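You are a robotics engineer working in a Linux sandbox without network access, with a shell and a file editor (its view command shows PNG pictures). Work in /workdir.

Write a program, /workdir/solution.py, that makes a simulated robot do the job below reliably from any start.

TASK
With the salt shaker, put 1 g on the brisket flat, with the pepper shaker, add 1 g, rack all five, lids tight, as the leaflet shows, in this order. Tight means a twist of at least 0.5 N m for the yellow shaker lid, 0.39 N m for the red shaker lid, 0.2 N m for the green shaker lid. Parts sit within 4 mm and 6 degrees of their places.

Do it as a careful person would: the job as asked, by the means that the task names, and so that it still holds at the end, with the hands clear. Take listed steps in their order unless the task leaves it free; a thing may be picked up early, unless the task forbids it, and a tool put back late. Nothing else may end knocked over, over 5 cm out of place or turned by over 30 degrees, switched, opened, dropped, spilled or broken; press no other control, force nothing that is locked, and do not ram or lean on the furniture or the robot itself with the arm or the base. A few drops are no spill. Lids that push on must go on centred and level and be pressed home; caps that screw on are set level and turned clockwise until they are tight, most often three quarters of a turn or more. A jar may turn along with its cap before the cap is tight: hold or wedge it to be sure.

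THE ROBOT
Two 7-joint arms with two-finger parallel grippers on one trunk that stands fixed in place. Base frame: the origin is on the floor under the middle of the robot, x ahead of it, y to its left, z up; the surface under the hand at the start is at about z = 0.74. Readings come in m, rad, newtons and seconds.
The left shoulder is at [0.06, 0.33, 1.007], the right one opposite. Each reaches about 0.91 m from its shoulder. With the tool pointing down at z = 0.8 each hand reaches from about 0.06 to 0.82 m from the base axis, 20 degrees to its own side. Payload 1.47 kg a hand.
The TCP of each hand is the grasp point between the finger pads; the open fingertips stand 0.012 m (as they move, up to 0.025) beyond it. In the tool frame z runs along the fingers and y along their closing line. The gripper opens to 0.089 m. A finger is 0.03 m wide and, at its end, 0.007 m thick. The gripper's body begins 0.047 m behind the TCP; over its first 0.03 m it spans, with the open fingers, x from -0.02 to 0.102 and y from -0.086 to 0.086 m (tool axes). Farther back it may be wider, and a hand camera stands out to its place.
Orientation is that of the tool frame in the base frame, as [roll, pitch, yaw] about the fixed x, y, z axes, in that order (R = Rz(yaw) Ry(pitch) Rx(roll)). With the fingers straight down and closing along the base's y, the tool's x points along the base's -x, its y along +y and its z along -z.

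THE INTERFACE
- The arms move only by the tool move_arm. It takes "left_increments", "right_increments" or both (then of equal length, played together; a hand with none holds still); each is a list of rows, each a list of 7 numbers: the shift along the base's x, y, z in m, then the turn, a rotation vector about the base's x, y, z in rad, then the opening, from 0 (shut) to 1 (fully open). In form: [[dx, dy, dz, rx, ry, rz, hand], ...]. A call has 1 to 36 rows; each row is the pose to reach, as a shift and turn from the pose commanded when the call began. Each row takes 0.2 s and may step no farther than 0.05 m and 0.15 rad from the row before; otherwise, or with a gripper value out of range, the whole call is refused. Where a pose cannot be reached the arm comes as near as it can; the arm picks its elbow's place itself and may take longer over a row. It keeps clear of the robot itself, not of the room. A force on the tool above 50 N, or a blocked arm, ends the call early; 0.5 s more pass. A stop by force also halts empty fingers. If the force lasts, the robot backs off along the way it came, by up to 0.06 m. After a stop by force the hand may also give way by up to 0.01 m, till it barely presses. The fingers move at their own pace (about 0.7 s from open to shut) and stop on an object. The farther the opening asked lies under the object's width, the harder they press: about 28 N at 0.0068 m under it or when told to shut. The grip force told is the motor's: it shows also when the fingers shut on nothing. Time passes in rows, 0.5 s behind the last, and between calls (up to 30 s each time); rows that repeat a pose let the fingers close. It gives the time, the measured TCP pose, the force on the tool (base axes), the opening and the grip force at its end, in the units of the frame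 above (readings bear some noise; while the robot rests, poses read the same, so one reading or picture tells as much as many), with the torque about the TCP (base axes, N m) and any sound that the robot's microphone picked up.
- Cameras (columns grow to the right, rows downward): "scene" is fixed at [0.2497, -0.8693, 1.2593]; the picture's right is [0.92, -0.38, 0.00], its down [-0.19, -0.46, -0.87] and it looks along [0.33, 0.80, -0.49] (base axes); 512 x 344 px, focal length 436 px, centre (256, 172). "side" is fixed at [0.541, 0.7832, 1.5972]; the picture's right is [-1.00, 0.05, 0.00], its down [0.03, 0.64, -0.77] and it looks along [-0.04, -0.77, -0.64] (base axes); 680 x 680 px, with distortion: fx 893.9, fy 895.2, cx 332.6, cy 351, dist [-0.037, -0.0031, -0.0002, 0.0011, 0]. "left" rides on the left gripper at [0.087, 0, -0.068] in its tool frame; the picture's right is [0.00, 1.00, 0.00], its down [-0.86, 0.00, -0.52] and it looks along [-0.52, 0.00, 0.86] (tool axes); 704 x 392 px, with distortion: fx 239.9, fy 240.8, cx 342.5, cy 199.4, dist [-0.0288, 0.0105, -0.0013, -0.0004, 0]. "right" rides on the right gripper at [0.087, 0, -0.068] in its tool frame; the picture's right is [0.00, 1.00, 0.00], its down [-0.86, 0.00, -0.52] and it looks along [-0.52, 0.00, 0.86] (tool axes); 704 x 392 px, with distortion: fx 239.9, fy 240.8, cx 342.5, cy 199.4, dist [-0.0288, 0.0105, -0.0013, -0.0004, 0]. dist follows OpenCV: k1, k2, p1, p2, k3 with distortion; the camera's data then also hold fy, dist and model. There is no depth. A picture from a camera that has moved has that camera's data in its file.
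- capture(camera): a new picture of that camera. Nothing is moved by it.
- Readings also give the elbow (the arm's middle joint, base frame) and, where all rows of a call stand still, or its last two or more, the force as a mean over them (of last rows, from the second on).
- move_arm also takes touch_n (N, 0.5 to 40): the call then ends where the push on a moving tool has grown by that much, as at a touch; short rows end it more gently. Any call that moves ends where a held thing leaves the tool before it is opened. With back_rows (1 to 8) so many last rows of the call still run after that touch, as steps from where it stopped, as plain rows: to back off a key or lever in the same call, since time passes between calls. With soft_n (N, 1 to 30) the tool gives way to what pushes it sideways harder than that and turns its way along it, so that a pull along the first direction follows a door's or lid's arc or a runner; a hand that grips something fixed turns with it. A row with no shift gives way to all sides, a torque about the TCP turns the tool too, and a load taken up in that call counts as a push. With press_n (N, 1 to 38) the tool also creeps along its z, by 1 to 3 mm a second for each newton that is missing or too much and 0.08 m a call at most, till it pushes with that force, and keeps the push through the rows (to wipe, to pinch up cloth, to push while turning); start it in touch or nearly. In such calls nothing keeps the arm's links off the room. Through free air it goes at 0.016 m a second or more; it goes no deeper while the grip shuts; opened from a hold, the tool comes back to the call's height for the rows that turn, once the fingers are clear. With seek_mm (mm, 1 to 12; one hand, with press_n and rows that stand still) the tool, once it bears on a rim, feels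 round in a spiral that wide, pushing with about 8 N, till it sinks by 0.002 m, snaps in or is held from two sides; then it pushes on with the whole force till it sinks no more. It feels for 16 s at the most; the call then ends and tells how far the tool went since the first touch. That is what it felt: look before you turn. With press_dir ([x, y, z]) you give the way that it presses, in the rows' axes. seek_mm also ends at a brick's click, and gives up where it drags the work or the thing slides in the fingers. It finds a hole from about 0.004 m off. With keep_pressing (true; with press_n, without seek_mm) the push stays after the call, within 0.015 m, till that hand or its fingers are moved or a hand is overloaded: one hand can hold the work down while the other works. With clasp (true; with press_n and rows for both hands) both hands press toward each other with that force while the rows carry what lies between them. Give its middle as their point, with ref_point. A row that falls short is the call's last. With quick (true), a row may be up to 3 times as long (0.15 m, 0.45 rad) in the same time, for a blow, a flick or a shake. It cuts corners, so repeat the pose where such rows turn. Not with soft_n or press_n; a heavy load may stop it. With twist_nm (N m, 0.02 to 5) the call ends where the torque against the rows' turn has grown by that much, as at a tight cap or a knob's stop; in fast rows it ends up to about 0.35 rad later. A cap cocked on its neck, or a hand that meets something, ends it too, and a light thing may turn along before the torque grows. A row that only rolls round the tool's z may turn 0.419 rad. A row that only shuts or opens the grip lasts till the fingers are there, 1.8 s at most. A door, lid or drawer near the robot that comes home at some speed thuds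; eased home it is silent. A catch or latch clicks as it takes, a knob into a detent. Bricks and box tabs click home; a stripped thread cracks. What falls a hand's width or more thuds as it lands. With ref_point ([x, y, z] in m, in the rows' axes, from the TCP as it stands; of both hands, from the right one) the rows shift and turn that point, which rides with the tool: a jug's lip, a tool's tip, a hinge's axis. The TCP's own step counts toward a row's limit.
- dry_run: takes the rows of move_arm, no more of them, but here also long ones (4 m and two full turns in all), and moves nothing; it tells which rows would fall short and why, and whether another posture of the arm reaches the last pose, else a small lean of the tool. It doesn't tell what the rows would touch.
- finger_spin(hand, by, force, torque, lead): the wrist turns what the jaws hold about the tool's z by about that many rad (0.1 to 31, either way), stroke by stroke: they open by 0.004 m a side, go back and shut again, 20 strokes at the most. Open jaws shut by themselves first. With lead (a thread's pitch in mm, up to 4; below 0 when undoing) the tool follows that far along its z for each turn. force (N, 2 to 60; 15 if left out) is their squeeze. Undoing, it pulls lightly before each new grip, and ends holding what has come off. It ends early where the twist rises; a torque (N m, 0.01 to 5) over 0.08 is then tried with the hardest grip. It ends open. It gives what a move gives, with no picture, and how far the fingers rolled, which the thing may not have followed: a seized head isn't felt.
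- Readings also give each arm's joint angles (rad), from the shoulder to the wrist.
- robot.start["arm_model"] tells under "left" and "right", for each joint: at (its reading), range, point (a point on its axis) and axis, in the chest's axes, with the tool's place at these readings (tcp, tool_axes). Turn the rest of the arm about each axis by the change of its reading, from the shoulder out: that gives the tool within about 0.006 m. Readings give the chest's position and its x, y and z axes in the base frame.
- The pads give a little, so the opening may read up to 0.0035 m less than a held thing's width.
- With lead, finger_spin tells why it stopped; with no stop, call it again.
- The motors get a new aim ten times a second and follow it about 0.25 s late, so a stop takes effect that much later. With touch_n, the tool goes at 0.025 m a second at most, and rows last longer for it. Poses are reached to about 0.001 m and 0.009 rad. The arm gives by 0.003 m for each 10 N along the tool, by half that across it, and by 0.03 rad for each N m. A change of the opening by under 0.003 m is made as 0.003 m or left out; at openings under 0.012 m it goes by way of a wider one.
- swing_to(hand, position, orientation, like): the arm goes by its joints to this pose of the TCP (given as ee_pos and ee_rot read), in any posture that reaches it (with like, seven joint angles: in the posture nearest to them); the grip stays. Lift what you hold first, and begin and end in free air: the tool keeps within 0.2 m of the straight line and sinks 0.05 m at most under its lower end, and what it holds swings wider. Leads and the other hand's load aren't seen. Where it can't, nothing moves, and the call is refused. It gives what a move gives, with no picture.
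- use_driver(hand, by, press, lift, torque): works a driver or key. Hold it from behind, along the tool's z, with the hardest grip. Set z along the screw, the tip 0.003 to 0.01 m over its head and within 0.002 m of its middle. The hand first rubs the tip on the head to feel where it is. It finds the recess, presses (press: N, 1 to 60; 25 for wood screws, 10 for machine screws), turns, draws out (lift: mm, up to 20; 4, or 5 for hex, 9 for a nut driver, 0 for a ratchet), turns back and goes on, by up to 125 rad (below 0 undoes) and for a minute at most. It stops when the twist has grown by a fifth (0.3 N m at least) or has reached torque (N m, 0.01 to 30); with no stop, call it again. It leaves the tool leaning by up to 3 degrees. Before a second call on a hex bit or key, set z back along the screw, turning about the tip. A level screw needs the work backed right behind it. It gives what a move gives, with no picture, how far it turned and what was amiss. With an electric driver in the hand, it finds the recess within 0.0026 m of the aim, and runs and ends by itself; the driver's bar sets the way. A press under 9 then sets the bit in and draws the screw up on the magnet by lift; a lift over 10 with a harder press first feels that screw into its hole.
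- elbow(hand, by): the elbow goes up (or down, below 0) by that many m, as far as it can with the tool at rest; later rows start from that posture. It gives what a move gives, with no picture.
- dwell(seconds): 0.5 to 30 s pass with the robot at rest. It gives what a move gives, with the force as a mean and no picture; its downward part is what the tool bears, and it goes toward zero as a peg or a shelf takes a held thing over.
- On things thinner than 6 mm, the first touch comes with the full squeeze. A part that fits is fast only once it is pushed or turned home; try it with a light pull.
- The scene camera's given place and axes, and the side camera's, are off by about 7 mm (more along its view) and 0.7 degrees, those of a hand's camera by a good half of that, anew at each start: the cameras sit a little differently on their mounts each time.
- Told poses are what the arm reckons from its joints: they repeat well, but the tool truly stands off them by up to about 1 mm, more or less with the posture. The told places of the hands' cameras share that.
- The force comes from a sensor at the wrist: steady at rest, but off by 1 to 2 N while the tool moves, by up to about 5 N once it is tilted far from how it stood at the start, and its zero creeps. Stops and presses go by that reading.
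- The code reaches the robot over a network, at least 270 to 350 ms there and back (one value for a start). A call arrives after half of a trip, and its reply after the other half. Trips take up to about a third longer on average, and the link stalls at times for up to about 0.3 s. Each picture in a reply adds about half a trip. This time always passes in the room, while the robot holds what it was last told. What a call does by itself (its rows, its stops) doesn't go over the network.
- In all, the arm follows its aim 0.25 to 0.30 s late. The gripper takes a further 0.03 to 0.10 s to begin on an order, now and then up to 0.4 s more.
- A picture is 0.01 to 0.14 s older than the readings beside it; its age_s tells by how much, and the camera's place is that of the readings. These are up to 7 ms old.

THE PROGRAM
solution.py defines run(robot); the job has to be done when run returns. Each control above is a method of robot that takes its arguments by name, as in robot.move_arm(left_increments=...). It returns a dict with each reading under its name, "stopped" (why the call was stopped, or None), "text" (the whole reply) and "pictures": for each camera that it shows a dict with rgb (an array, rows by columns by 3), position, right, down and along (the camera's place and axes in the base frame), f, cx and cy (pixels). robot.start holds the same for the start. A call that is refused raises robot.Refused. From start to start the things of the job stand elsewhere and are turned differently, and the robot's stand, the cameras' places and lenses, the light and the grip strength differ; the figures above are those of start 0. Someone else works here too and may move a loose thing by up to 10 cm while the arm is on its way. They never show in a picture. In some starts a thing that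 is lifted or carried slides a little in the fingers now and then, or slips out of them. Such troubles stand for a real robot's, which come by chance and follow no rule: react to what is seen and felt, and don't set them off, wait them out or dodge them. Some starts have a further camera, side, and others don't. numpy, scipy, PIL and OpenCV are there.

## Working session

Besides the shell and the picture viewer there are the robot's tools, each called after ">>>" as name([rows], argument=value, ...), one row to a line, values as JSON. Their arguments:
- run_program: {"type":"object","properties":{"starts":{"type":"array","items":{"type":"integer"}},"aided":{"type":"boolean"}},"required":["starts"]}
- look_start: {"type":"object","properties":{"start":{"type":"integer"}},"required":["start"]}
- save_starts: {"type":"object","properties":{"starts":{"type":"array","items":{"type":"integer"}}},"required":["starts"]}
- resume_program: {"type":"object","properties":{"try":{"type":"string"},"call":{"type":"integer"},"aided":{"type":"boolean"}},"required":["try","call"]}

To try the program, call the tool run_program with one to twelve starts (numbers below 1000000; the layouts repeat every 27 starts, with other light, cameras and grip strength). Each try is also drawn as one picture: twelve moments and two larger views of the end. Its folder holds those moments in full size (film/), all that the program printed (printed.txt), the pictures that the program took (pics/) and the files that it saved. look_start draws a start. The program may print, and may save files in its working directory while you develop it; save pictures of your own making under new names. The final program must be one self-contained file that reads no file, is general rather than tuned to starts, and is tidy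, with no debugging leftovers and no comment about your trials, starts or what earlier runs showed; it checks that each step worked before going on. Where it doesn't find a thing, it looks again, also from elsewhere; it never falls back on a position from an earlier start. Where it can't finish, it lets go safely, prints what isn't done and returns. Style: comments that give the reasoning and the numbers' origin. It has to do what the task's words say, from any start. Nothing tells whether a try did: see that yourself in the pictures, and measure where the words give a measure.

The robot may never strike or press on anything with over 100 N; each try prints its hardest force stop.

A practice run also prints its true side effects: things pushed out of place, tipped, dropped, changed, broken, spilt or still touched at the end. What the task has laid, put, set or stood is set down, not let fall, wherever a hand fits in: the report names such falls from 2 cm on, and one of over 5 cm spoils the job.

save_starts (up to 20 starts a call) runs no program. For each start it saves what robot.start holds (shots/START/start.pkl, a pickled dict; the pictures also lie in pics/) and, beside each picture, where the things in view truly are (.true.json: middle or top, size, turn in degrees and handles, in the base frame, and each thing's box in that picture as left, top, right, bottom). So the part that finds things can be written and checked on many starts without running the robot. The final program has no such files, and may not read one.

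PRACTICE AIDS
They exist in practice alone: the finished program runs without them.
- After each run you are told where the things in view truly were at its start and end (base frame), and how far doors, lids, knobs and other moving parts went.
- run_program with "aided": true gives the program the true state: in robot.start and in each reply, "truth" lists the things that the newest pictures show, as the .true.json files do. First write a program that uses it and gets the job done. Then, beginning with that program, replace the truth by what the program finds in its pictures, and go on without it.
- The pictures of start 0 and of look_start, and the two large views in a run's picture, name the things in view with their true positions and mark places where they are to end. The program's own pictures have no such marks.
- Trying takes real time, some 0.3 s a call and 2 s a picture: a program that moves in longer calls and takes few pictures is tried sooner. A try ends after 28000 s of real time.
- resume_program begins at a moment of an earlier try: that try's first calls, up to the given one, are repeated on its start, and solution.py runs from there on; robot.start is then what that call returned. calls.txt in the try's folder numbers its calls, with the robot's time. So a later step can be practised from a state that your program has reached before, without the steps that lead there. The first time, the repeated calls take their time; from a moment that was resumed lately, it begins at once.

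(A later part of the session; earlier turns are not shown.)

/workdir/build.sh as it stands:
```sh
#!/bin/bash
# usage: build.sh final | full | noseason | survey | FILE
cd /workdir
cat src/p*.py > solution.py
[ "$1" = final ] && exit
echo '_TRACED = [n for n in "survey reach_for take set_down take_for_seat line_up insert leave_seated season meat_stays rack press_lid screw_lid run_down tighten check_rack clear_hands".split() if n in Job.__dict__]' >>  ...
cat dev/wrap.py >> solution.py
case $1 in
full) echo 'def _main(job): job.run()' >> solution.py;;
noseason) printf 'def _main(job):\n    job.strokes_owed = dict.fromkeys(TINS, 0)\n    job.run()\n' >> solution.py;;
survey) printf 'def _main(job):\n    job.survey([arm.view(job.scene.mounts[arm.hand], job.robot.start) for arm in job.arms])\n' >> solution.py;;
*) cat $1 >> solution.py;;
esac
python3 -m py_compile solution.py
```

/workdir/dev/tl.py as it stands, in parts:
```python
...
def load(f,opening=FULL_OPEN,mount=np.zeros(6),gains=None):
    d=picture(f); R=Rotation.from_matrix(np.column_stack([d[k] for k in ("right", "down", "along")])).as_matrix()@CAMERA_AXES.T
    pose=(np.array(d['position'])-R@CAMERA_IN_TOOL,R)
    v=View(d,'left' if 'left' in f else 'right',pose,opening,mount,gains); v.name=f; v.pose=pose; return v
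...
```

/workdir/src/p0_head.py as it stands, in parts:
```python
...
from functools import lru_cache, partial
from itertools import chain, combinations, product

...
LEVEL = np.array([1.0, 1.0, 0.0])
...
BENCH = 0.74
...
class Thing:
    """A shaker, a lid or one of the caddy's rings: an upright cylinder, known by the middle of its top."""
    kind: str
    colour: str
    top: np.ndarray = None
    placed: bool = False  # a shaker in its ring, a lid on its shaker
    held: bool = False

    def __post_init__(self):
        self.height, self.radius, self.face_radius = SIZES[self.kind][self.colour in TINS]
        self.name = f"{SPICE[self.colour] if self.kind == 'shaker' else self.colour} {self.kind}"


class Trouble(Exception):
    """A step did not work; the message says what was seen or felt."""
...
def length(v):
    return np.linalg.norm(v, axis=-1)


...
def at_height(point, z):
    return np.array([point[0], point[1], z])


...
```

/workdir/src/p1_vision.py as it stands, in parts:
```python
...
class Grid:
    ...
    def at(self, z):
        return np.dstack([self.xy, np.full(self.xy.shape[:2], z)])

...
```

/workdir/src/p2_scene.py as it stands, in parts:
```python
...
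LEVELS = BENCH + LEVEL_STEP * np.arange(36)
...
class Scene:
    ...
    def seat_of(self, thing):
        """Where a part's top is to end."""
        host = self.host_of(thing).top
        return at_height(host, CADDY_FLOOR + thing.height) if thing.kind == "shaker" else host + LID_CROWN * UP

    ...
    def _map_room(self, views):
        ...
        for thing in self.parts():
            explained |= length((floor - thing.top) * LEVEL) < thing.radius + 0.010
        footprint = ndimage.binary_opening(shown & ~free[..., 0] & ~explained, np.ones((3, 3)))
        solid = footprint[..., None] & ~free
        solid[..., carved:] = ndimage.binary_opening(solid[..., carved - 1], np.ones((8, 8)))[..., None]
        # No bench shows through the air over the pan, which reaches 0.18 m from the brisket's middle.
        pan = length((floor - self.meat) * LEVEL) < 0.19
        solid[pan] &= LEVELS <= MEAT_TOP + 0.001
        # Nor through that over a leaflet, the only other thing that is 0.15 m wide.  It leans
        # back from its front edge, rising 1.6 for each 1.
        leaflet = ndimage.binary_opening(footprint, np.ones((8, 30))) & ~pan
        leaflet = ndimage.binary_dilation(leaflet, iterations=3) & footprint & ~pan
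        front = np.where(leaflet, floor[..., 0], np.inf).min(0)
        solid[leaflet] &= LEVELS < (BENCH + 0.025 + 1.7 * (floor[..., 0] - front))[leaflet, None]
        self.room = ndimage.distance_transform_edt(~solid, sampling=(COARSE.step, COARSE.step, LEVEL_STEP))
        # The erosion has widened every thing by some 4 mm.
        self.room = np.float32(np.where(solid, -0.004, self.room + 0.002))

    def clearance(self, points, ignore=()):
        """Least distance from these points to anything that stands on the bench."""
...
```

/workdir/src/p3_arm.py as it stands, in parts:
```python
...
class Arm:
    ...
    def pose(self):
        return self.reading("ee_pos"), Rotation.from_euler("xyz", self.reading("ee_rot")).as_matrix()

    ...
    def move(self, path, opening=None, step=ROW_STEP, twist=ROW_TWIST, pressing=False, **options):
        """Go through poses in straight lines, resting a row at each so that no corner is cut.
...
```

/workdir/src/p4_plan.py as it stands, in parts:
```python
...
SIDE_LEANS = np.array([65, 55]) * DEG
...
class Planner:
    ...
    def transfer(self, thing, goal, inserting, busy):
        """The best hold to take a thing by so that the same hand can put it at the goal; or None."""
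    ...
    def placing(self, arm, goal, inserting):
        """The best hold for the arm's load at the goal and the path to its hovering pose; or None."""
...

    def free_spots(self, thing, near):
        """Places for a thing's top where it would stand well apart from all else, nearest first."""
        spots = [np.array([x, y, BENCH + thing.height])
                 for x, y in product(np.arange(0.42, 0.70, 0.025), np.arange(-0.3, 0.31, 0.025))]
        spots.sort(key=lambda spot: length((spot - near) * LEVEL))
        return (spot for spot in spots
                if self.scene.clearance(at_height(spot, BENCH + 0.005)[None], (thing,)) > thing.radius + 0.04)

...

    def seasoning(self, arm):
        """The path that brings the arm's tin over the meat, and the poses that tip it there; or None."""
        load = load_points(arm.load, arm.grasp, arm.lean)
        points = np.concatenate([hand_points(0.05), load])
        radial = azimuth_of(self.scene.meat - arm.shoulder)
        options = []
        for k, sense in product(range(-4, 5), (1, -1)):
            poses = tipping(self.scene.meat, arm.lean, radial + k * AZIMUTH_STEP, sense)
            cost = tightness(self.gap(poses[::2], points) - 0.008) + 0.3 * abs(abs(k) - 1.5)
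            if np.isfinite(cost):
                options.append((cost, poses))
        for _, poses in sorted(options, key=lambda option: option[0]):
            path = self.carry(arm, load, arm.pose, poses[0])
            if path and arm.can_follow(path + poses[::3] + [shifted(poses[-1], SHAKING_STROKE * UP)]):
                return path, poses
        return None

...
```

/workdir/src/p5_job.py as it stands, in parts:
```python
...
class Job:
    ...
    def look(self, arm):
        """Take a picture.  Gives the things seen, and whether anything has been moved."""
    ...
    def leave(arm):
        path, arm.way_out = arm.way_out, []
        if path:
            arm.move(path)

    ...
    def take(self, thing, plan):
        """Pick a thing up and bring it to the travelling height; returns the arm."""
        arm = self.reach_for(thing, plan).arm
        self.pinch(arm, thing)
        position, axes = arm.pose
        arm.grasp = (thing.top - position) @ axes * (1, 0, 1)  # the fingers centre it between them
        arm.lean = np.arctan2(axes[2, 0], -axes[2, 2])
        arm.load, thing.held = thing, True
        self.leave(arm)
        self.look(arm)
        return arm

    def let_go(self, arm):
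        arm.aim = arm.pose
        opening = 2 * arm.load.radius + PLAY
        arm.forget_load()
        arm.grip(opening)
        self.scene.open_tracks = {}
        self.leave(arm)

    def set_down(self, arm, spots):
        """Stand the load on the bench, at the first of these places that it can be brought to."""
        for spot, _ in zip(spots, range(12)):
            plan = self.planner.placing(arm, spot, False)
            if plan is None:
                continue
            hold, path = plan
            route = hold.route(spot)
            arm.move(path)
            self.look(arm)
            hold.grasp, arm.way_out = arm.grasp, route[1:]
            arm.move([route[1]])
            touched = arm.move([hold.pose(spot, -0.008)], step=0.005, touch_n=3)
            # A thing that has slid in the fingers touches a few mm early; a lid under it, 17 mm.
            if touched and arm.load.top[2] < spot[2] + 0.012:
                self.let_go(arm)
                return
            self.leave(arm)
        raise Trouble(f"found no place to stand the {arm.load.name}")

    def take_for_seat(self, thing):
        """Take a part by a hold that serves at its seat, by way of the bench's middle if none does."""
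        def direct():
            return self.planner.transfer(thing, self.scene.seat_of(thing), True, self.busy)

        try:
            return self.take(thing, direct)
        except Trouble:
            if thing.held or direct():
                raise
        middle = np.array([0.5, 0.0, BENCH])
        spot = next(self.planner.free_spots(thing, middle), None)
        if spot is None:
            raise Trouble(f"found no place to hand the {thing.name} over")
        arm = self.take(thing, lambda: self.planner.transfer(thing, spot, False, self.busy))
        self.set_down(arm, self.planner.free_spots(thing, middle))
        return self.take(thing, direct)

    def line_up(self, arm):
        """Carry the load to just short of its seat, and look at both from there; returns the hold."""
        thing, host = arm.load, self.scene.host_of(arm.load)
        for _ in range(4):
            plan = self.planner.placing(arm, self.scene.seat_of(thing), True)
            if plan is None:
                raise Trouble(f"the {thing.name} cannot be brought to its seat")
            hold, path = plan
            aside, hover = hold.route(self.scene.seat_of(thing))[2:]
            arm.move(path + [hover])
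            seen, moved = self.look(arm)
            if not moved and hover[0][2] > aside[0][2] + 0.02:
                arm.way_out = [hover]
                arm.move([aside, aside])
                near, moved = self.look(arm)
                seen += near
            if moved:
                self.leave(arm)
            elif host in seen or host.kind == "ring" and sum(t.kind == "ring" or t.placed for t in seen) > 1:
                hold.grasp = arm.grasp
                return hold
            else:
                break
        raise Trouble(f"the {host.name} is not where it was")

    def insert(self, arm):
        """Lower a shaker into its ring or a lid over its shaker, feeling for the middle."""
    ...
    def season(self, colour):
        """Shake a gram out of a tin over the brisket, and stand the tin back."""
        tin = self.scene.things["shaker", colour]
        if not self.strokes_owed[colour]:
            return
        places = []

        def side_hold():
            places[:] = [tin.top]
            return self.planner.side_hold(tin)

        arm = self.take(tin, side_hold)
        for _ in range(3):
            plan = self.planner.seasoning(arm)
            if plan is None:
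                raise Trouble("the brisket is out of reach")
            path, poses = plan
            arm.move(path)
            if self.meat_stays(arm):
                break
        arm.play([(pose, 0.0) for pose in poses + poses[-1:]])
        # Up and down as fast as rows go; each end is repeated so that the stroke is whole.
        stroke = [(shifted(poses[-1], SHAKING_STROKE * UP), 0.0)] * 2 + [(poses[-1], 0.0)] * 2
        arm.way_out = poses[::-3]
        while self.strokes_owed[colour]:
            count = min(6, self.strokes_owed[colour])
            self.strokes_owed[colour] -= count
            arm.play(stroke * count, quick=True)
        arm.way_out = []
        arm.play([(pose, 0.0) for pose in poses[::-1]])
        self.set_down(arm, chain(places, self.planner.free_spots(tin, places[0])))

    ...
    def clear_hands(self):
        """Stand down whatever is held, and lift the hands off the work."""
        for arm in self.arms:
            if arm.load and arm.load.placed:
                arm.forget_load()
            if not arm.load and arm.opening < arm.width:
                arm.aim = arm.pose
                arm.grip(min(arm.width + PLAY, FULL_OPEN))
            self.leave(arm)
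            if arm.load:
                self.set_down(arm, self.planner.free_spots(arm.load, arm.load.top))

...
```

View /workdir/v/a.png

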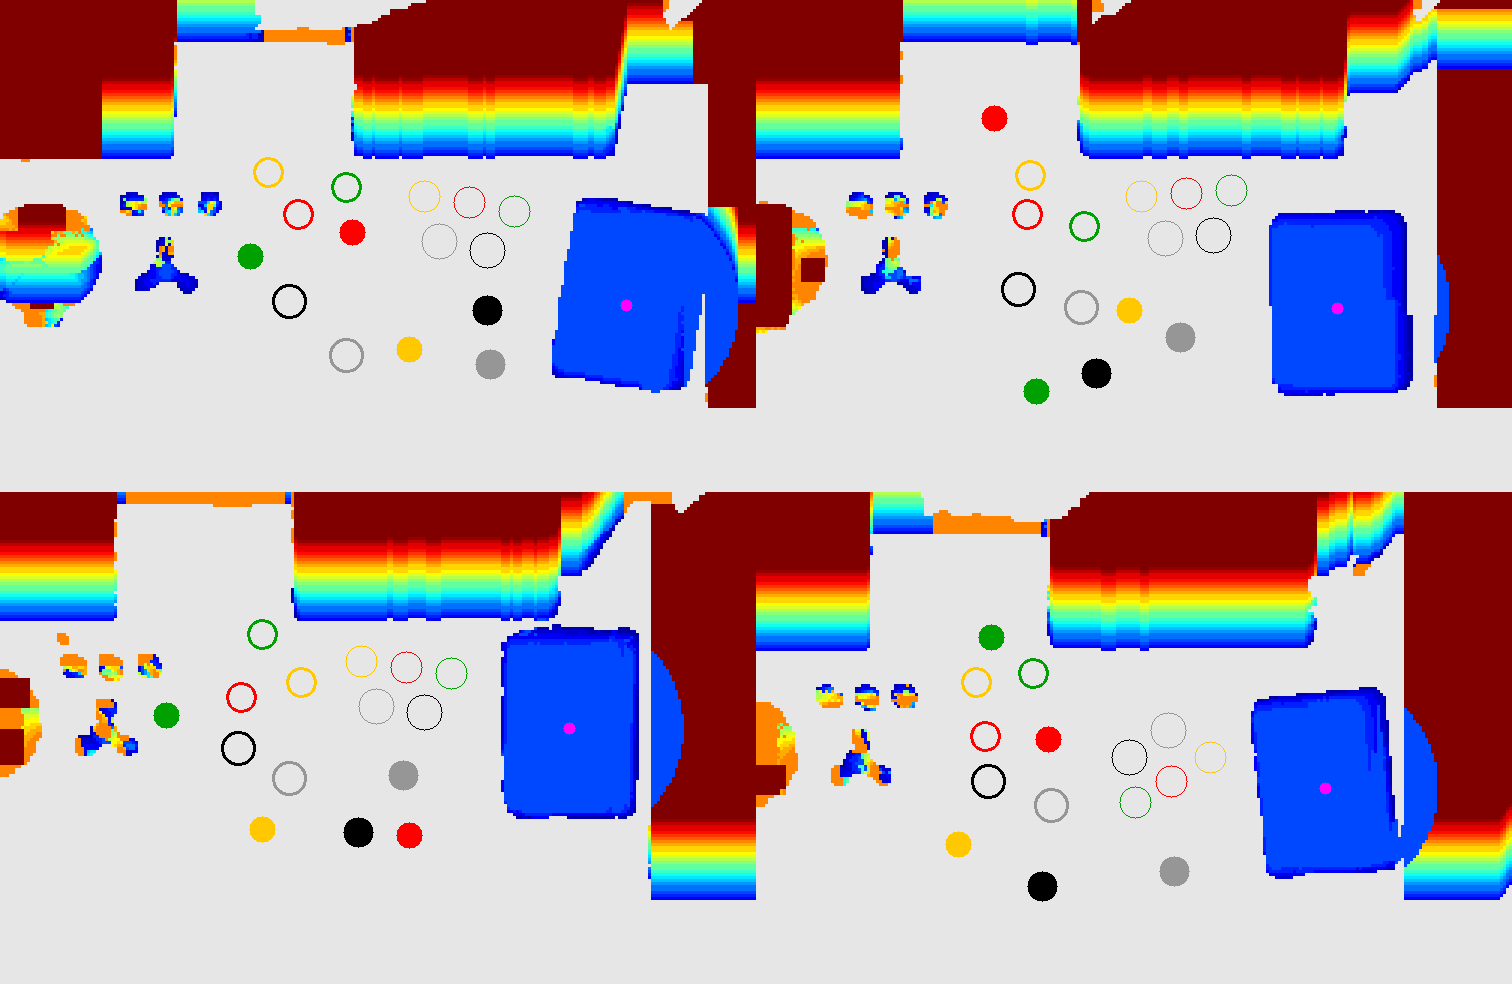

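```bash
cd /workdir; cat > dev/ed.py <<'E'
def sub(p,old,new,count=1):
    p='/workdir/src/'+{'0':'p0_head','1':'p1_vision','2':'p2_scene','3':'p3_arm','4':'p4_plan','5':'p5_job'}[str(p)]+'.py'
    s=open(p).read(); assert s.count(old)>=1,('missing',old[:60]); assert count!=1 or s.count(old)==1,('many',old[:60])
    open(p,'w').write(s.replace(old,new))
def cut(p,a,b,new):
    p='/workdir/src/'+{'0':'p0_head','1':'p1_vision','2':'p2_scene','3':'p3_arm','4':'p4_plan','5':'p5_job'}[str(p)]+'.py'
    s=open(p).read(); assert s.count(a)==1,('a',s.count(a),a); i=s.index(a); j=s.index(b,i) if b else len(s)
    open(p,'w').write(s[:i]+new+s[j:])
E
python3 - <<'E'
import sys; sys.path.insert(0,'dev')
from ed import *
cut(2,"        # Nor through that over a leaflet","        self.room = ndimage.distance",'''        # Nor through that over the wide leaflets at the back, which lean away by 1 for each 1.6 up.
        leaflet = ndimage.binary_opening(footprint, np.ones((8, 30)))
        leaflet = ndimage.binary_dilation(leaflet, iterations=3) & footprint & ~pan
        front = np.where(leaflet, floor[..., 0], np.inf).min(0)
        leaflet &= front > 0.7
        solid[leaflet] &= LEVELS < (BENCH + 0.025 + 1.7 * (floor[..., 0] - front))[leaflet, None]
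''')
cut(4,"    def free_spots(self","    def seasoning(",'''    def room_at(self, thing, spot):
        """The gap that would be left round a thing standing here."""
        return self.scene.clearance(at_height(spot, BENCH + 0.005)[None], (thing,)) - thing.radius

    def free_spots(self, thing, near):
        """Places for a thing's top where it would stand apart from all else, the near and roomy first."""
        spots = [np.array([x, y, BENCH + thing.height])
                 for x, y in product(np.arange(0.42, 0.70, 0.025), np.arange(-0.3, 0.31, 0.025))]
        rooms = [self.room_at(thing, spot) for spot in spots]
        costs = [length((spot - near) * LEVEL) + 8 * max(0.0, 0.04 - room) for spot, room in zip(spots, rooms)]
        return [spots[k] for k in np.argsort(costs) if rooms[k] > 0.015]

    def side_hold(self, tin, top):
        """The best hold on the side of a tin standing here, by the hand nearer the brisket; or None."""
        arm = min(self.arms, key=lambda arm: length(arm.shoulder - self.scene.meat))
        holds = [hold for hold in self.holds(arm, tin, top, SIDE_LEANS, depth=0.045) if hold.cost < 3.2]
        return min(holds, key=lambda hold: hold.cost + 6 * (SIDE_LEANS[0] - hold.lean), default=None)

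''')
cut(5,"    def set_down(self","    def line_up(",'''    def set_down(self, arm, spots):
        """Stand the load on the bench, at the first of these places that it can be brought to."""
        for spot in spots[:12]:
            plan = self.planner.room_at(arm.load, spot) > 0.003 and self.planner.placing(arm, spot, False)
            if not plan:
                continue
            hold, path = plan
            route = hold.route(spot)
            arm.move(path)
            if self.look(arm)[1]:
                return self.set_down(arm, spots)
            hold.grasp, arm.way_out = arm.grasp, route[1:]
            arm.move([route[1]])
            touched = arm.move([hold.pose(spot, -0.008)], step=0.005, touch_n=3)
            # A thing that has slid in the fingers touches a few mm early; a lid under it, 17 mm.
            if touched and arm.load.top[2] < spot[2] + 0.012:
                return self.let_go(arm)
            self.leave(arm)
        raise Trouble(f"found no place to stand the {arm.load.name}")

    def shift(self, thing, spots):
        """Move a thing to where it is easier to get at."""
        def plan():
            return next(filter(None, (self.planner.transfer(thing, spot, False, self.busy) for spot in spots[:4])), None)

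        self.set_down(self.take(thing, plan), spots)

    def take_for_seat(self, thing):
        """Take a part by a hold that serves at its seat, by way of the bench's middle if none does."""
        def plan():
            return self.planner.transfer(thing, self.scene.seat_of(thing), True, self.busy)

        if not plan():
            self.shift(thing, self.planner.free_spots(thing, np.array([0.52, 0.0, BENCH])))
        return self.take(thing, plan)

''')
cut(5,"        places = []\n","        for _ in range(3):\n            plan = self.planner.seasoning",'''        if not self.planner.side_hold(tin, tin.top):
            self.shift(tin, [spot for spot in self.planner.free_spots(tin, tin.top)[:30]
                             if self.planner.side_hold(tin, spot)])
        arm = self.take(tin, lambda: self.planner.side_hold(tin, tin.top))
        place = arm.taken_from
''')
sub(5,"self.set_down(arm, chain(places, self.planner.free_spots(tin, places[0])))","self.set_down(arm, [place] + self.planner.free_spots(tin, place))")
sub(5,"        place = arm.taken_from\n","        place = tin.stood\n")
sub(5,"        arm.load, thing.held = thing, True\n","        arm.load, thing.held, thing.stood = thing, True, thing.top\n")
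sub(0,"    top: np.ndarray = None\n","    top: np.ndarray = None\n    stood: np.ndarray = None  # its top when it was last picked up\n")
sub(0,"from itertools import chain, combinations","from itertools import combinations")
sub(5,"arm.opening < arm.width:","arm.opening < arm.width - 0.003:")
E
OMP_NUM_THREADS=1 python3 dev/mock.py 1 22 15 24 | cut -c1-300; ./build.sh full
```

```text
1 t849 cpu39 NONE-side_hold(salt shaker) NONE-side_hold(salt shaker) NONE-side_hold(salt shaker) NONE-side_hold(salt shaker) NONE-side_hold(salt shaker) NONE-side_hold(salt shaker) screw:grel/r0/c0.8/sp150 screw:redl/r15/c1.1/sp150 screw:yell/r25/c0.8/sp120 []
22 t849 cpu43 NONE-side_hold(salt shaker) NONE-side_hold(salt shaker) NONE-side_hold(salt shaker) NONE-side_hold(salt shaker) NONE-side_hold(salt shaker) NONE-side_hold(salt shaker) NONE-side_hold(salt shaker) NONE-side_hold(salt shaker) NONE-side_hold(salt shaker) NONE-side_hold(salt shaker) NONE-s
15 t825 cpu33 side_:sals/r55/c3.0 side_:sals/r55/c3.0 placi:sals/r55/c3.0 side_:peps/r55/c2.7 side_:peps/r55/c2.7 screw:grel/r0/c0.8/sp150 screw:redl/r15/c1.2/sp150 screw:yell/l15/c1.1/sp120 []
24 t844 cpu34 NONE-transfer(green lid) trans:grel/l35/c2.8 screw:grel/r0/c0.6/sp150 screw:redl/r0/c0.7/sp150 screw:yell/r0/c0.9/sp150 []
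```

>>> run_program(starts=[27,29,32,41], aided=true)

```text
start 27: the program ran to its end; ended at 208 s after 86 calls; force stops 0; side effects: se pepper is still touched; picture: runs/022_start27/film.png
truly, at the start (base frame, m): salt shaker middle [0.45, -0.261, 0.787], turned 135.0 degrees; brisket flat middle [0.555, -0.491, 0.761]; pepper shaker middle [0.537, -0.258, 0.787], turned 74.0 degrees; spice caddy middle [0.682, -0.221, 0.757], turned -99.0 degrees; garlic shaker middle [0.472, -0.127, 0.79], turned -164.0 degrees; paprika shaker middle [0.669, -0.034, 0.79], turned 176.0 degrees; thyme shaker middle [0.631, 0.137, 0.79], turned 157.0 degrees; white shaker lid middle [0.462, -0.021, 0.748], turned -75.0 degrees; black shaker lid middle [0.554, 0.075, 0.748], turned -86.0 degrees; yellow shaker lid middle [0.772, 0.112, 0.748], turned -88.0 degrees; red shaker lid middle [0.698, 0.059, 0.748], turned -106.0 degrees; green shaker lid middle [0.743, -0.019, 0.748], turned -89.0 degrees; skewer crown middle [0.615, 0.28, 0.757], turned -90.0 degrees; steel skewer middle [0.715, 0.206, 0.818], turned -90.0 degrees; steel skewer middle [0.715, 0.268, 0.818], turned -90.0 degrees; steel skewer middle [0.715, 0.33, 0.818], turned -90.0 degrees
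truly, at the end (base frame, m): salt shaker middle [0.451, -0.261, 0.787], turned 135.0 degrees; brisket flat middle [0.555, -0.491, 0.761]; pepper shaker middle [0.607, -0.465, 0.997], turned 106.0 degrees; spice caddy middle [0.682, -0.221, 0.757], turned -99.0 degrees; garlic shaker middle [0.472, -0.127, 0.79], turned -164.0 degrees; paprika shaker middle [0.669, -0.034, 0.79], turned 176.0 degrees; thyme shaker middle [0.631, 0.137, 0.79], turned 157.0 degrees; white shaker lid middle [0.462, -0.021, 0.748], turned -75.0 degrees; black shaker lid middle [0.554, 0.075, 0.748], turned -86.0 degrees; yellow shaker lid middle [0.772, 0.112, 0.748], turned -88.0 degrees; red shaker lid middle [0.698, 0.059, 0.748], turned -106.0 degrees; green shaker lid middle [0.743, -0.019, 0.748], turned -89.0 degrees; small sheet pan middle [0.563, -0.491, 0.749], turned -99.0 degrees; zucchini slice middle [0.598, 0.63, 0.76], turned 7.0 degrees; leaflet middle [0.896, -0.25, 0.873], turned -90.0 degrees; smoker lid middle [0.61, -0.812, 0.792], turned -90.0 degrees
Trouble: the right arm stopped: out of reach
Trouble: found no place to stand the pepper shaker
Trouble: found no place to stand the pepper shaker
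Trouble: found no place to stand the pepper shaker
Trouble: found no place to stand the pepper shaker
Stopped, found no place to stand the pepper shaker.  Not done: pepper on the brisket, rack the thyme, rack the paprika, rack the garlic, screw on the green lid, screw on the red lid, screw on the yellow lid, rack the pepper, rack the salt, press on the black lid, press on the white lid, the last check.
While clearing the hands: found no place to stand the pepper shaker
While clearing the hands: it found no way there; nothing moved

start 29: the program ran to its end; ended at 1000 s after 516 calls; force stops 0; side effects: none; picture: runs/022_start29/film.png
truly, at the start (base frame, m): salt shaker middle [0.496, -0.147, 0.787], turned 70.0 degrees; brisket flat middle [0.543, -0.41, 0.761]; pepper shaker middle [0.438, -0.011, 0.787], turned -125.0 degrees; spice caddy middle [0.699, -0.162, 0.757], turned -87.0 degrees; garlic shaker middle [0.541, -0.063, 0.79], turned -93.0 degrees; paprika shaker middle [0.859, 0.158, 0.79], turned 127.0 degrees; thyme shaker middle [0.407, 0.09, 0.79], turned 131.0 degrees; white shaker lid middle [0.548, 0.017, 0.748], turned -80.0 degrees; black shaker lid middle [0.576, 0.119, 0.748], turned -92.0 degrees; yellow shaker lid middle [0.768, 0.097, 0.748], turned -93.0 degrees; red shaker lid middle [0.698, 0.106, 0.748], turned -93.0 degrees; green shaker lid middle [0.681, 0.011, 0.748], turned -90.0 degrees; skewer crown middle [0.615, 0.33, 0.757], turned -90.0 degrees; small sheet pan middle [0.55, -0.409, 0.749], turned -89.0 degrees; steel skewer middle [0.715, 0.256, 0.818], turned -90.0 degrees; steel skewer middle [0.715, 0.318, 0.818], turned -90.0 degrees
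truly, at the end (base frame, m): salt shaker middle [0.496, -0.147, 0.787], turned 70.0 degrees; brisket flat middle [0.543, -0.41, 0.761]; pepper shaker middle [0.437, -0.01, 0.787], turned -125.0 degrees; spice caddy middle [0.698, -0.162, 0.757], turned -87.0 degrees; garlic shaker middle [0.73, -0.086, 0.802], turned -57.0 degrees; paprika shaker middle [0.734, -0.159, 0.802], turned -141.0 degrees; thyme shaker middle [0.739, -0.233, 0.802], turned -106.0 degrees; white shaker lid middle [0.548, 0.017, 0.748], turned -80.0 degrees; black shaker lid middle [0.576, 0.119, 0.748], turned -92.0 degrees; yellow shaker lid middle [0.73, -0.086, 0.851], turned -136.0 degrees; red shaker lid middle [0.734, -0.159, 0.847], turned 11.0 degrees; green shaker lid middle [0.739, -0.233, 0.847], turned -28.0 degrees; charcoal basket middle [0.432, -0.705, 0.77], turned 0.0 degrees; small sheet pan middle [0.55, -0.409, 0.749], turned -89.0 degrees; zucchini slice middle [0.598, 0.68, 0.76], turned 7.0 degrees; skewer pan middle [0.613, 0.53, 0.752], turned -90.0 degrees
Trouble: the yellow lid does not show at its seat
Trouble: the yellow lid is not where it was
Trouble: the yellow lid is not where it was
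Trouble: the yellow lid is not where it was
Trouble: the yellow lid is not where it was
Stopped, the yellow lid is not where it was.  Not done: screw on the yellow lid, rack the pepper, rack the salt, press on the black lid, press on the white lid, the last check.

start 32: the program ran to its end; ended at 1275 s after 660 calls; force stops 0; side effects: none; picture: runs/022_start32/film.png
truly, at the start (base frame, m): salt shaker middle [0.586, -0.112, 0.787], turned -36.0 degrees; brisket flat middle [0.661, -0.391, 0.761]; pepper shaker middle [0.49, -0.039, 0.787], turned -128.0 degrees; spice caddy middle [0.728, -0.114, 0.757], turned -98.0 degrees; garlic shaker middle [0.495, 0.121, 0.79], turned -98.0 degrees; paprika shaker middle [0.486, -0.125, 0.79], turned -33.0 degrees; thyme shaker middle [0.686, 0.28, 0.79], turned -20.0 degrees; white shaker lid middle [0.58, 0.075, 0.748], turned -90.0 degrees; black shaker lid middle [0.63, 0.16, 0.748], turned -90.0 degrees; yellow shaker lid middle [0.738, 0.057, 0.748], turned -108.0 degrees; red shaker lid middle [0.716, 0.156, 0.748], turned -91.0 degrees; green shaker lid middle [0.82, 0.122, 0.748], turned -86.0 degrees; skewer crown middle [0.665, 0.38, 0.757], turned -90.0 degrees; small sheet pan middle [0.669, -0.389, 0.749], turned -91.0 degrees; steel skewer middle [0.765, 0.306, 0.818], turned -90.0 degrees
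truly, at the end (base frame, m): salt shaker middle [0.586, -0.112, 0.787], turned -37.0 degrees; brisket flat middle [0.661, -0.391, 0.761]; pepper shaker middle [0.57, -0.199, 0.787], turned -136.0 degrees; spice caddy middle [0.726, -0.113, 0.757], turned -98.0 degrees; garlic shaker middle [0.774, -0.045, 0.802], turned 88.0 degrees; paprika shaker middle [0.763, -0.118, 0.802], turned 127.0 degrees; thyme shaker middle [0.752, -0.192, 0.802], turned 105.0 degrees; white shaker lid middle [0.58, 0.075, 0.748], turned -90.0 degrees; black shaker lid middle [0.63, 0.16, 0.748], turned -90.0 degrees; yellow shaker lid middle [0.774, -0.045, 0.847], turned -16.0 degrees; red shaker lid middle [0.763, -0.118, 0.847], turned -31.0 degrees; green shaker lid middle [0.752, -0.192, 0.847], turned -38.0 degrees; charcoal basket middle [0.482, -0.655, 0.77], turned 0.0 degrees; smoker lid middle [0.66, -0.712, 0.792], turned -90.0 degrees; skewer pan middle [0.663, 0.58, 0.752], turned -90.0 degrees
Trouble: the black ring is not where it was
Trouble: the black ring is not where it was
Trouble: the black ring is not where it was
Trouble: the black ring is not where it was
Trouble: the black ring is not where it was
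Stopped, the black ring is not where it was.  Not done: rack the pepper, rack the salt, press on the black lid, press on the white lid, the last check.

start 41: the program ran to its end; ended at 218 s after 88 calls; force stops 0; side effects: se salt is still touched; picture: runs/022_start41/film.png
truly, at the start (base frame, m): salt shaker middle [0.421, -0.143, 0.787], turned -10.0 degrees; brisket flat middle [0.559, -0.391, 0.761]; pepper shaker middle [0.397, 0.08, 0.787], turned -67.0 degrees; spice caddy middle [0.605, -0.118, 0.757], turned 121.0 degrees; garlic shaker middle [0.47, 0.219, 0.79], turned -156.0 degrees; paprika shaker middle [0.644, 0.069, 0.79], turned -101.0 degrees; thyme shaker middle [0.812, 0.164, 0.79], turned 158.0 degrees; white shaker lid middle [0.536, 0.065, 0.748], turned -96.0 degrees; black shaker lid middle [0.574, 0.169, 0.748], turned -102.0 degrees; yellow shaker lid middle [0.74, 0.189, 0.748], turned -95.0 degrees; red shaker lid middle [0.649, 0.175, 0.748], turned -96.0 degrees; green shaker lid middle [0.757, 0.091, 0.748], turned -93.0 degrees; skewer crown middle [0.615, 0.38, 0.757], turned -90.0 degrees; steel skewer middle [0.715, 0.306, 0.818], turned -90.0 degrees; small sheet pan middle [0.566, -0.389, 0.749], turned -85.0 degrees; steel skewer middle [0.715, 0.368, 0.818], turned -90.0 degrees
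truly, at the end (base frame, m): salt shaker middle [0.359, -0.549, 1.052], turned 16.0 degrees; brisket flat middle [0.559, -0.391, 0.761]; pepper shaker middle [0.397, 0.08, 0.787], turned -67.0 degrees; spice caddy middle [0.605, -0.118, 0.757], turned 121.0 degrees; garlic shaker middle [0.47, 0.219, 0.79], turned -156.0 degrees; paprika shaker middle [0.644, 0.069, 0.79], turned -101.0 degrees; thyme shaker middle [0.812, 0.164, 0.79], turned 158.0 degrees; white shaker lid middle [0.536, 0.065, 0.748], turned -96.0 degrees; black shaker lid middle [0.574, 0.169, 0.748], turned -102.0 degrees; yellow shaker lid middle [0.74, 0.189, 0.748], turned -95.0 degrees; red shaker lid middle [0.649, 0.175, 0.748], turned -96.0 degrees; green shaker lid middle [0.757, 0.091, 0.748], turned -93.0 degrees; charcoal basket middle [0.432, -0.655, 0.77], turned 0.0 degrees; charcoal briquette middle [0.398, -0.787, 0.754], turned -87.0 degrees; charcoal briquette middle [0.471, -0.787, 0.754], turned -92.0 degrees; smoker lid middle [0.61, -0.712, 0.792], turned -90.0 degrees
Trouble: the right arm stopped: out of reach
Trouble: found no place to stand the salt shaker
Trouble: found no place to stand the salt shaker
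Trouble: found no place to stand the salt shaker
Trouble: found no place to stand the salt shaker
Stopped, found no place to stand the salt shaker.  Not done: salt on the brisket, pepper on the brisket, rack the thyme, rack the paprika, rack the garlic, screw on the green lid, screw on the red lid, screw on the yellow lid, rack the pepper, rack the salt, press on the black lid, press on the white lid, the last check.
While clearing the hands: found no place to stand the salt shaker
```

```bash
cd /workdir; grep -n -A75 '^> season white' runs/022_start41/log.txt | cut -d: -f2- | cut -c1-260 | sed 's/^[0-9]*-//' | head -62
```

```text
> season white t124
< side_hold Hold(right lean 65 az -33 ret 0.0 cost 0.48) cpu 0.3
> take salt shaker _ t124
> reach_for salt shaker _ t124
< side_hold Hold(right lean 65 az -33 ret 0.0 cost 0.48) cpu 0.3
  71 swin r n0 t150.6 p[415.0,-140.7,964.7] F[-1.7,0.3,-0.3] M[-0.03,-0.12,0.1] w88.9    q[0.96,-0.18,0.05,2.54,-1.24,1.27,2.31]
  72 move r n2 t151.8 p[415.9,-141.7,965.3] F[-1.3,0.4,-0.5] M[-0.05,-0.12,0.06] w88.9    
  73 capture right #23
  look  gr.l[1,-0,0] re.l[1,-1,1] re.r[2,-1,-0] ye.r[3,-1,0] bl.r[2,-0,0] wh.r[3,-1,0] re.s[2,0,-0] wh.s[0,-0,0]  cpu 0.2
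  74 move r n4 t154.2 p[415.9,-140.4,851.2] F[-1.1,-0.1,-0.3] M[-0.01,-0.08,0.1] w64.0    
  75 capture right #24
  look  gr.r[2,-0,0] re.r[3,-1,-0] ye.r[4,-1,0] bl.r[3,0,0] wh.r[4,-0,0] wh.s[0,0,0]  cpu 0.2
 4}   
< reach_for Hold(right lean 65 az -33 ret 0.0 cost 0.48) cpu 0.7
  77 move r n1 t160.7 p[416.6,-138.7,793.6] F[-1.5,0.0,-0.8] M[-0.05,-0.17,0.14] w50.0    
  78 move r n7 t163.0 p[416.1,-140.5,964.9] F[-1.3,0.2,-2.4] M[-0.03,-0.12,0.09] w50.0    
  79 capture right #25
  look  gr.l[1,-0,0] re.l[1,-1,1] wh.l[2,-0,1] bl.r[2,-0,0] wh.r[3,-1,0] re.s[2,0,-0] | load wh.s[1,-1,1]tilt1 dgrasp[1.4,-0.3,-0.5] cpu 0.2
< take right cpu 1.0
< seasoning (_,_) cpu 0.1
  81 move r n9 t166.8 p[562.7,-389.7,964.9] F[-1.8,-0.1,-2.4] M[-0.02,-0.14,0.16] w50.0    
> meat_stays right t167
  82 swin l n0 t170.0 p[562.6,-69.1,1000.0] F[-0.1,0.0,0.8] M[0.09,-0.01,0.02] w88.9    q[0.43,0.32,0.05,1.76,1.04,0.89,-1.72]
  83 capture left #26
  84 swin l n0 t173.3 p[359.3,550.2,1059.8] F[-0.1,-0.4,0.2] M[0.06,-0.01,-0.01] w88.9    q[-0.59,-0.36,-0.04,2.14,-0.01,1.37,-0.12]
< meat_stays True cpu 0.2
 row 17 (row 17: joint 5, 7 at its end (1 is at the shoulder); short by 0.002 m and 0.052 rad)'] 
 the right arm stopped: out of reach
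> clear_hands t179
> set_down right _ t179
< placing None cpu 1.0
< placing None cpu 1.0
< placing None cpu 0.9
< placing None cpu 0.9
< placing None cpu 0.7
< placing None cpu 1.1
< placing None cpu 1.1
< placing None cpu 1.0
< placing None cpu 0.8
< placing None cpu 1.2
< placing None cpu 0.9
< placing None cpu 0.7
 found no place to stand the salt shaker
 found no place to stand the salt shaker
> clear_hands t179
> set_down right _ t179
< placing None cpu 0.9
< placing None cpu 0.9
< placing None cpu 1.1
< placing None cpu 1.0
< placing None cpu 0.9
< placing None cpu 0.9
< placing None cpu 1.0
< placing None cpu 1.1
< placing None cpu 0.7
< placing None cpu 0.7
< placing None cpu 0.7
< placing None cpu 0.8
 found no place to stand the salt shaker
 found no place to stand the salt shaker
> clear_hands t179
> set_down right _ t179
```

```bash
cd /workdir; grep -h "out of reach" runs/022_start*/log.txt | cut -c1-420; grep -h -B8 "out of reach'\|out of reach:" runs/022_start27/log.txt | grep -E "swin|move|seas" | cut -c1-200; python3 - <<'E'
import pickle
m=pickle.load(open('shots/0/start.pkl','rb'))['arm_model']['right']; print(m['range'])
E
grep -h "dry_run" runs/022_start*/log.txt | cut -c1-250 | head -8
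```

```text
  84 move r n28 t184.5 p[646.3,-460.8,931.2] F[-0.5,3.1,-0.9] M[-0.1,-0.02,-0.24] w50.4   ['right hand out of reach, approached as far as the arm can: row 18 (row 18: joint 5, 7 at its end (1 is at the shoulder); short by 0.006 m and 0.14 rad)'] 
! season: the right arm stopped: out of reach
  85 move r n28 t179.1 p[646.2,-343.8,930.9] F[-1.8,0.1,-2.2] M[-0.02,-0.06,0.16] w50.0   ['right hand out of reach, approached as far as the arm can: row 17 (row 17: joint 5, 7 at its end (1 is at the shoulder); short by 0.002 m and 0.052 rad)'] 
! season: the right arm stopped: out of reach
[[-3.05433, 3.05433], [-2.02458, 2.05949], [-3.05433, 3.05433], [-0.05236, 3.15905], [-3.05433, 3.05433], [-1.65806, 3.10669], [-3.05433, 3.05433]]
  45 dry_run right right hand would fall short: row 12, 13, 14, 15 (row 12: joint 1, 6 at its end (1 is at the shoulder); short by 0.017 m and 5.428 rad; another posture of the arm reaches the last pose)
  46 dry_run right right hand would fall short: row 14, 15 (row 14: joint 1, 7 at its end (1 is at the shoulder); short by 0.022 m and 0.279 rad; another posture of the arm reaches the last pose)
  47 dry_run right right hand would fall short: row 12, 13, 14, 15 (row 12: joint 3, 5 at its end (1 is at the shoulder); short by 0.004 m and 1.588 rad; another posture of the arm reaches the last pose)
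  48 dry_run right right hand would fall short: row 14, 15 (row 14: joint 1, 3, 7 at its end (1 is at the shoulder); short by 0.012 m and 0.157 rad; another posture of the arm reaches the last pose)
  45 dry_run right right hand would fall short: row 11 (row 11: the arm is stretched; short by 0.009 m and 4.084 rad; another posture of the arm reaches the last pose)
```

```bash
cd /workdir; awk '/^> screw_lid green/,/^> screw_lid red/' runs/022_start29/log.txt | cut -c1-200 | sed 's/   */ /g'
```

```text
> screw_lid green t349
> take_for_seat green lid t349
< transfer Hold(right lean 0 az 74 ret 0.07 cost 0.90) cpu 2.2
> take green lid _ t349
> reach_for green lid _ t349
< transfer Hold(right lean 0 az 74 ret 0.07 cost 0.90) cpu 2.2
 177 swin r n0 t355.8 p[661.8,-56.6,965.4] F[0.1,-0.4,-0.3] M[0.05,0.02,0.02] w58.4 q[0.42,0.73,0.01,1.0,-0.01,1.41,-0.86]
 178 move r n2 t357.1 p[662.6,-57.2,964.6] F[0.0,-0.5,-0.4] M[0.06,0.0,0.01] w88.4 
 179 capture right #37
 look gr.l[1,-1,1] wh.l[0,-2,1] bl.r[0,-2,0] wh.r[-0,-1,0] re.s[1,-2,-0] ye.s[1,-2,-0] bl.s[-0,-2,0] cpu 0.1
 180 move r n6 t359.9 p[682.3,10.1,794.3] F[-0.1,0.1,-0.2] M[-0.02,0.0,0.0] w60.4 
 181 capture right #38
 look gr.l[2,-1,1] cpu 0.1
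 182 move r n9 t363.2 p[682.3,10.1,765.4] F[-0.2,-0.6,0.3] M[0.08,-0.04,0.0] w60.4 {'touch_n': 4} 
< reach_for Hold(right lean 0 az 74 ret 0.07 cost 0.90) cpu 2.5
 183 move r n1 t365.0 p[682.2,10.0,765.3] F[0.0,-0.5,0.2] M[0.06,0.01,0.0] w47.9 
 184 move r n8 t367.6 p[662.8,-56.6,965.6] F[0.0,-0.3,0.0] M[0.04,0.0,0.01] w47.9 
 185 capture right #39
 look wh.l[-0,-1,1] wh.r[-0,-1,0] re.s[1,-2,-0] ye.s[1,-2,-0] bl.s[-1,-1,0] | load gr.l[1,-1,1] dgrasp[0.7,1.1,-0.0] cpu 0.1
< take right cpu 2.6
< take_for_seat right cpu 4.8
> insert right t368
> line_up right t368
< placing (Hold(right lean 0 az 53 ret 0.07 cost 0.68),_) cpu 0.1
 187 move r n9 t371.2 p[696.7,-290.9,964.7] F[0.1,-0.3,0.3] M[0.03,0.03,0.01] w47.9 
 188 capture right #40
 look bl.r[-0,-1,0] wh.r[-0,-1,0] gr.s[0,-2,-0] wh.s[-0,-1,0] | load gr.l[1,-1,-0] dgrasp[0.0,0.2,0.0] cpu 0.2
 189 move r n5 t373.8 p[697.1,-290.7,896.8] F[0.2,-0.4,-0.2] M[0.04,0.04,0.0] w47.9 
 190 capture right #41
 look bl.r[-0,-1,0] gr.s[0,-2,-0] | load gr.l[-0,-2,0] dgrasp[-0.8,-0.4,-0.0] cpu 0.2
< line_up Hold(right lean 0 az 53 ret 0.07 cost 0.68) cpu 0.4
 191 move r n5 t376.4 p[739.0,-234.1,883.3] F[-0.2,-0.5,-0.5] M[0.07,-0.01,0.0] w47.9 
 192 move r n2 t377.8 p[739.7,-235.4,881.6] F[0.0,-0.1,0.2] M[0.01,0.01,0.0] w47.9 
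 193 move r n10 t380.1 p[739.1,-234.0,867.7] F[-0.2,-0.3,0.7] M[0.0,0.01,0.02] w47.9 {'touch_n': 3} stopped in row 8 (right hand): the force on the tool changed by as much as was asked; the commanded
< insert Hold(right lean 0 az 53 ret 0.07 cost 0.68) cpu 0.4
> leave_seated right t380
 194 move r n1 t381.5 p[739.1,-234.0,867.7] F[-0.1,-0.1,0.2] M[0.01,-0.02,0.01] w60.1 
 195 move r n6 t383.6 p[697.1,-290.6,965.1] F[0.0,0.2,0.1] M[-0.04,0.0,0.01] w60.1 
 196 capture right #42
 look gr.l[1,-1,-0] bl.r[0,-1,0] wh.r[-0,-1,0] wh.s[-1,-1,0] cpu 0.1
> reach_for green lid _ t384
< screwing (Hold(right lean 0 az -52 ret 0.07 cost 0.83),(1.449,-1.169),_) cpu 0.3
 197 swin r n0 t387.8 p[697.6,-178.6,965.1] F[0.1,0.0,-0.1] M[-0.01,0.01,0.0] w60.1 q[0.25,0.7,-0.02,1.06,0.01,1.39,1.14]
 198 move r n2 t389.1 p[697.8,-178.8,965.4] F[-0.1,-0.1,0.0] M[0.02,-0.02,0.0] w88.8 
 199 capture right #43
 look gr.l[0,-1,-0] ye.l[0,-1,0] bl.l[1,-0,1] wh.l[0,-2,1] bl.r[0,-1,0] wh.r[-0,-1,0] re.s[0,-1,-0] ye.s[0,-1,-0] cpu 0.1
 200 move r n4 t391.4 p[740.4,-235.3,895.6] F[0.4,0.2,-0.1] M[-0.04,0.06,0.0] w60.1 
 201 capture right #44
 look gr.l[1,-1,-0] cpu 0.1
 202 move r n9 t394.6 p[740.5,-233.4,862.2] F[0.2,0.0,-0.3] M[0.0,0.04,0.0] w60.1 {'touch_n': 4} 
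< reach_for Hold(right lean 0 az -52 ret 0.07 cost 0.83) cpu 0.6
> run_down Hold(right lean 0 az -52 ret 0.07 cost 0.83) (1.449,-1.169) 10.472 t395
 203 move r n18 t399.2 p[740.9,-233.8,863.1] F[0.4,0.2,0.1] M[-0.04,0.08,0.0] w56.1 
 204 move r n2 t400.6 p[740.2,-234.7,862.1] F[0.1,-0.3,0.1] M[0.03,0.02,-0.01] w56.1 
 205 move r n1 t402.4 p[740.2,-234.6,862.1] F[0.1,0.1,0.1] M[-0.03,0.01,-0.01] w47.9 
 206 move r n3 t403.9 p[740.5,-234.6,862.0] F[-3.5,-1.0,10.3] M[-0.01,0.29,0.01] w47.9 
 207 move r n26 t410.2 p[740.3,-234.7,862.1] F[0.0,0.3,-0.4] M[-0.06,0.0,-0.01] w56.8 
 208 move r n20 t415.0 p[740.2,-234.6,862.1] F[-0.1,-0.3,-0.4] M[0.05,-0.02,0.0] w56.8 
 209 move r n2 t416.3 p[740.7,-233.6,862.5] F[-0.2,-0.3,0.1] M[0.04,-0.04,0.0] w56.8 
 210 move r n1 t418.1 p[740.8,-233.7,862.7] F[-0.5,0.1,0.0] M[0.0,-0.07,0.0] w47.9 
 211 move r n26 t424.4 p[741.1,-234.4,862.2] F[-0.1,-0.1,0.0] M[0.02,-0.01,-0.01] w56.1 
 212 move r n20 t429.3 p[741.0,-234.4,862.1] F[0.3,-0.7,0.1] M[0.09,0.05,0.01] w56.1 
 213 move r n2 t430.6 p[741.1,-234.5,862.2] F[0.0,-0.1,0.0] M[0.0,0.0,0.01] w56.1 
 214 move r n1 t432.5 p[740.9,-234.3,862.5] F[0.0,0.4,0.3] M[-0.06,0.02,0.01] w47.5 
 215 move r n26 t438.8 p[740.2,-234.6,862.1] F[0.0,-0.3,0.0] M[0.04,0.02,0.0] w56.8 
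 216 move r n20 t443.7 p[740.3,-234.3,861.7] F[0.0,-0.3,0.2] M[0.03,0.0,0.0] w56.4 
 217 move r n2 t445.0 p[741.0,-234.4,862.9] F[0.1,-0.1,0.2] M[0.01,0.03,-0.01] w56.8 
 218 move r n1 t446.8 p[740.9,-234.4,863.0] F[0.2,0.0,0.3] M[0.0,0.04,-0.01] w47.5 
 219 move r n26 t453.1 p[740.5,-234.2,862.8] F[-0.1,-0.4,0.0] M[0.06,-0.01,0.0] w56.4 
 220 move r n20 t457.9 p[740.6,-234.5,862.0] F[0.0,-0.1,-0.7] M[0.01,0.0,0.01] w56.4 
 221 move r n2 t459.2 p[740.9,-234.7,863.8] F[-0.2,0.0,-0.1] M[-0.01,-0.03,0.01] w56.4 
 222 move r n1 t461.1 p[740.8,-234.6,863.8] F[-0.8,0.2,2.2] M[-0.04,-0.03,0.0] w47.5 
 223 move r n11 t464.4 p[740.8,-233.9,863.0] F[0.0,-0.2,-0.2] M[0.04,0.01,0.01] w56.8 
 224 move r n15 t468.3 p[741.3,-233.6,863.5] F[0.0,-0.2,0.0] M[0.06,0.01,0.01] w56.8 
> tighten Hold(right lean 0 az -52 ret 0.07 cost 0.83) _ 0.250 t468
 225 move r n2 t469.6 p[741.0,-235.1,862.2] F[0.2,-0.5,-0.2] M[0.07,0.03,0.0] w56.8 
 226 move r n1 t471.4 p[741.1,-235.0,862.3] F[0.1,-0.1,0.2] M[0.02,0.03,0.0] w47.5 
 227 dwel r n0 t472.7 p[741.1,-235.0,862.3] F[0.0,-0.1,-0.1] M[0.02,0.0,0.0] w47.5 
 228 dwel r n0 t474.0 p[741.1,-235.0,862.3] F[0.1,0.0,0.1] M[0.01,0.02,0.0] w47.5 
 229 move r n3 t475.5 p[741.4,-234.9,862.3] F[-3.3,-0.6,10.8] M[-0.08,0.46,0.01] w47.5 
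 230 move r n7 t477.8 p[718.7,-243.1,863.9] F[0.5,-0.5,7.7] M[-0.05,0.05,0.02] w47.5 
 231 move r n2 t479.1 p[717.8,-243.6,864.1] F[3.6,0.9,8.6] M[0.08,-0.1,0.05] w47.5 
 232 move r n2 t480.4 p[717.3,-244.3,863.9] F[4.4,0.8,9.4] M[0.08,-0.15,0.19] w47.5 
 233 move r n2 t481.6 p[716.9,-244.3,863.8] F[3.8,1.5,10.3] M[0.08,-0.17,0.28] w47.5 
 234 move r n2 t482.9 p[716.8,-244.5,863.8] F[4.6,1.2,10.1] M[0.05,-0.09,0.32] w47.5 
 235 move r n11 t486.0 p[740.5,-235.1,862.2] F[0.2,-0.2,0.2] M[-0.03,-0.05,0.0] w47.5 
 236 move r n1 t487.3 p[740.4,-235.0,862.1] F[-0.1,0.0,0.0] M[-0.02,0.0,0.0] w56.8 
< tighten 0.288 cpu 0.1
 237 move r n6 t489.5 p[697.2,-179.4,964.3] F[0.4,0.5,-0.9] M[-0.08,0.06,0.0] w56.8 
> screw_lid red t490
```

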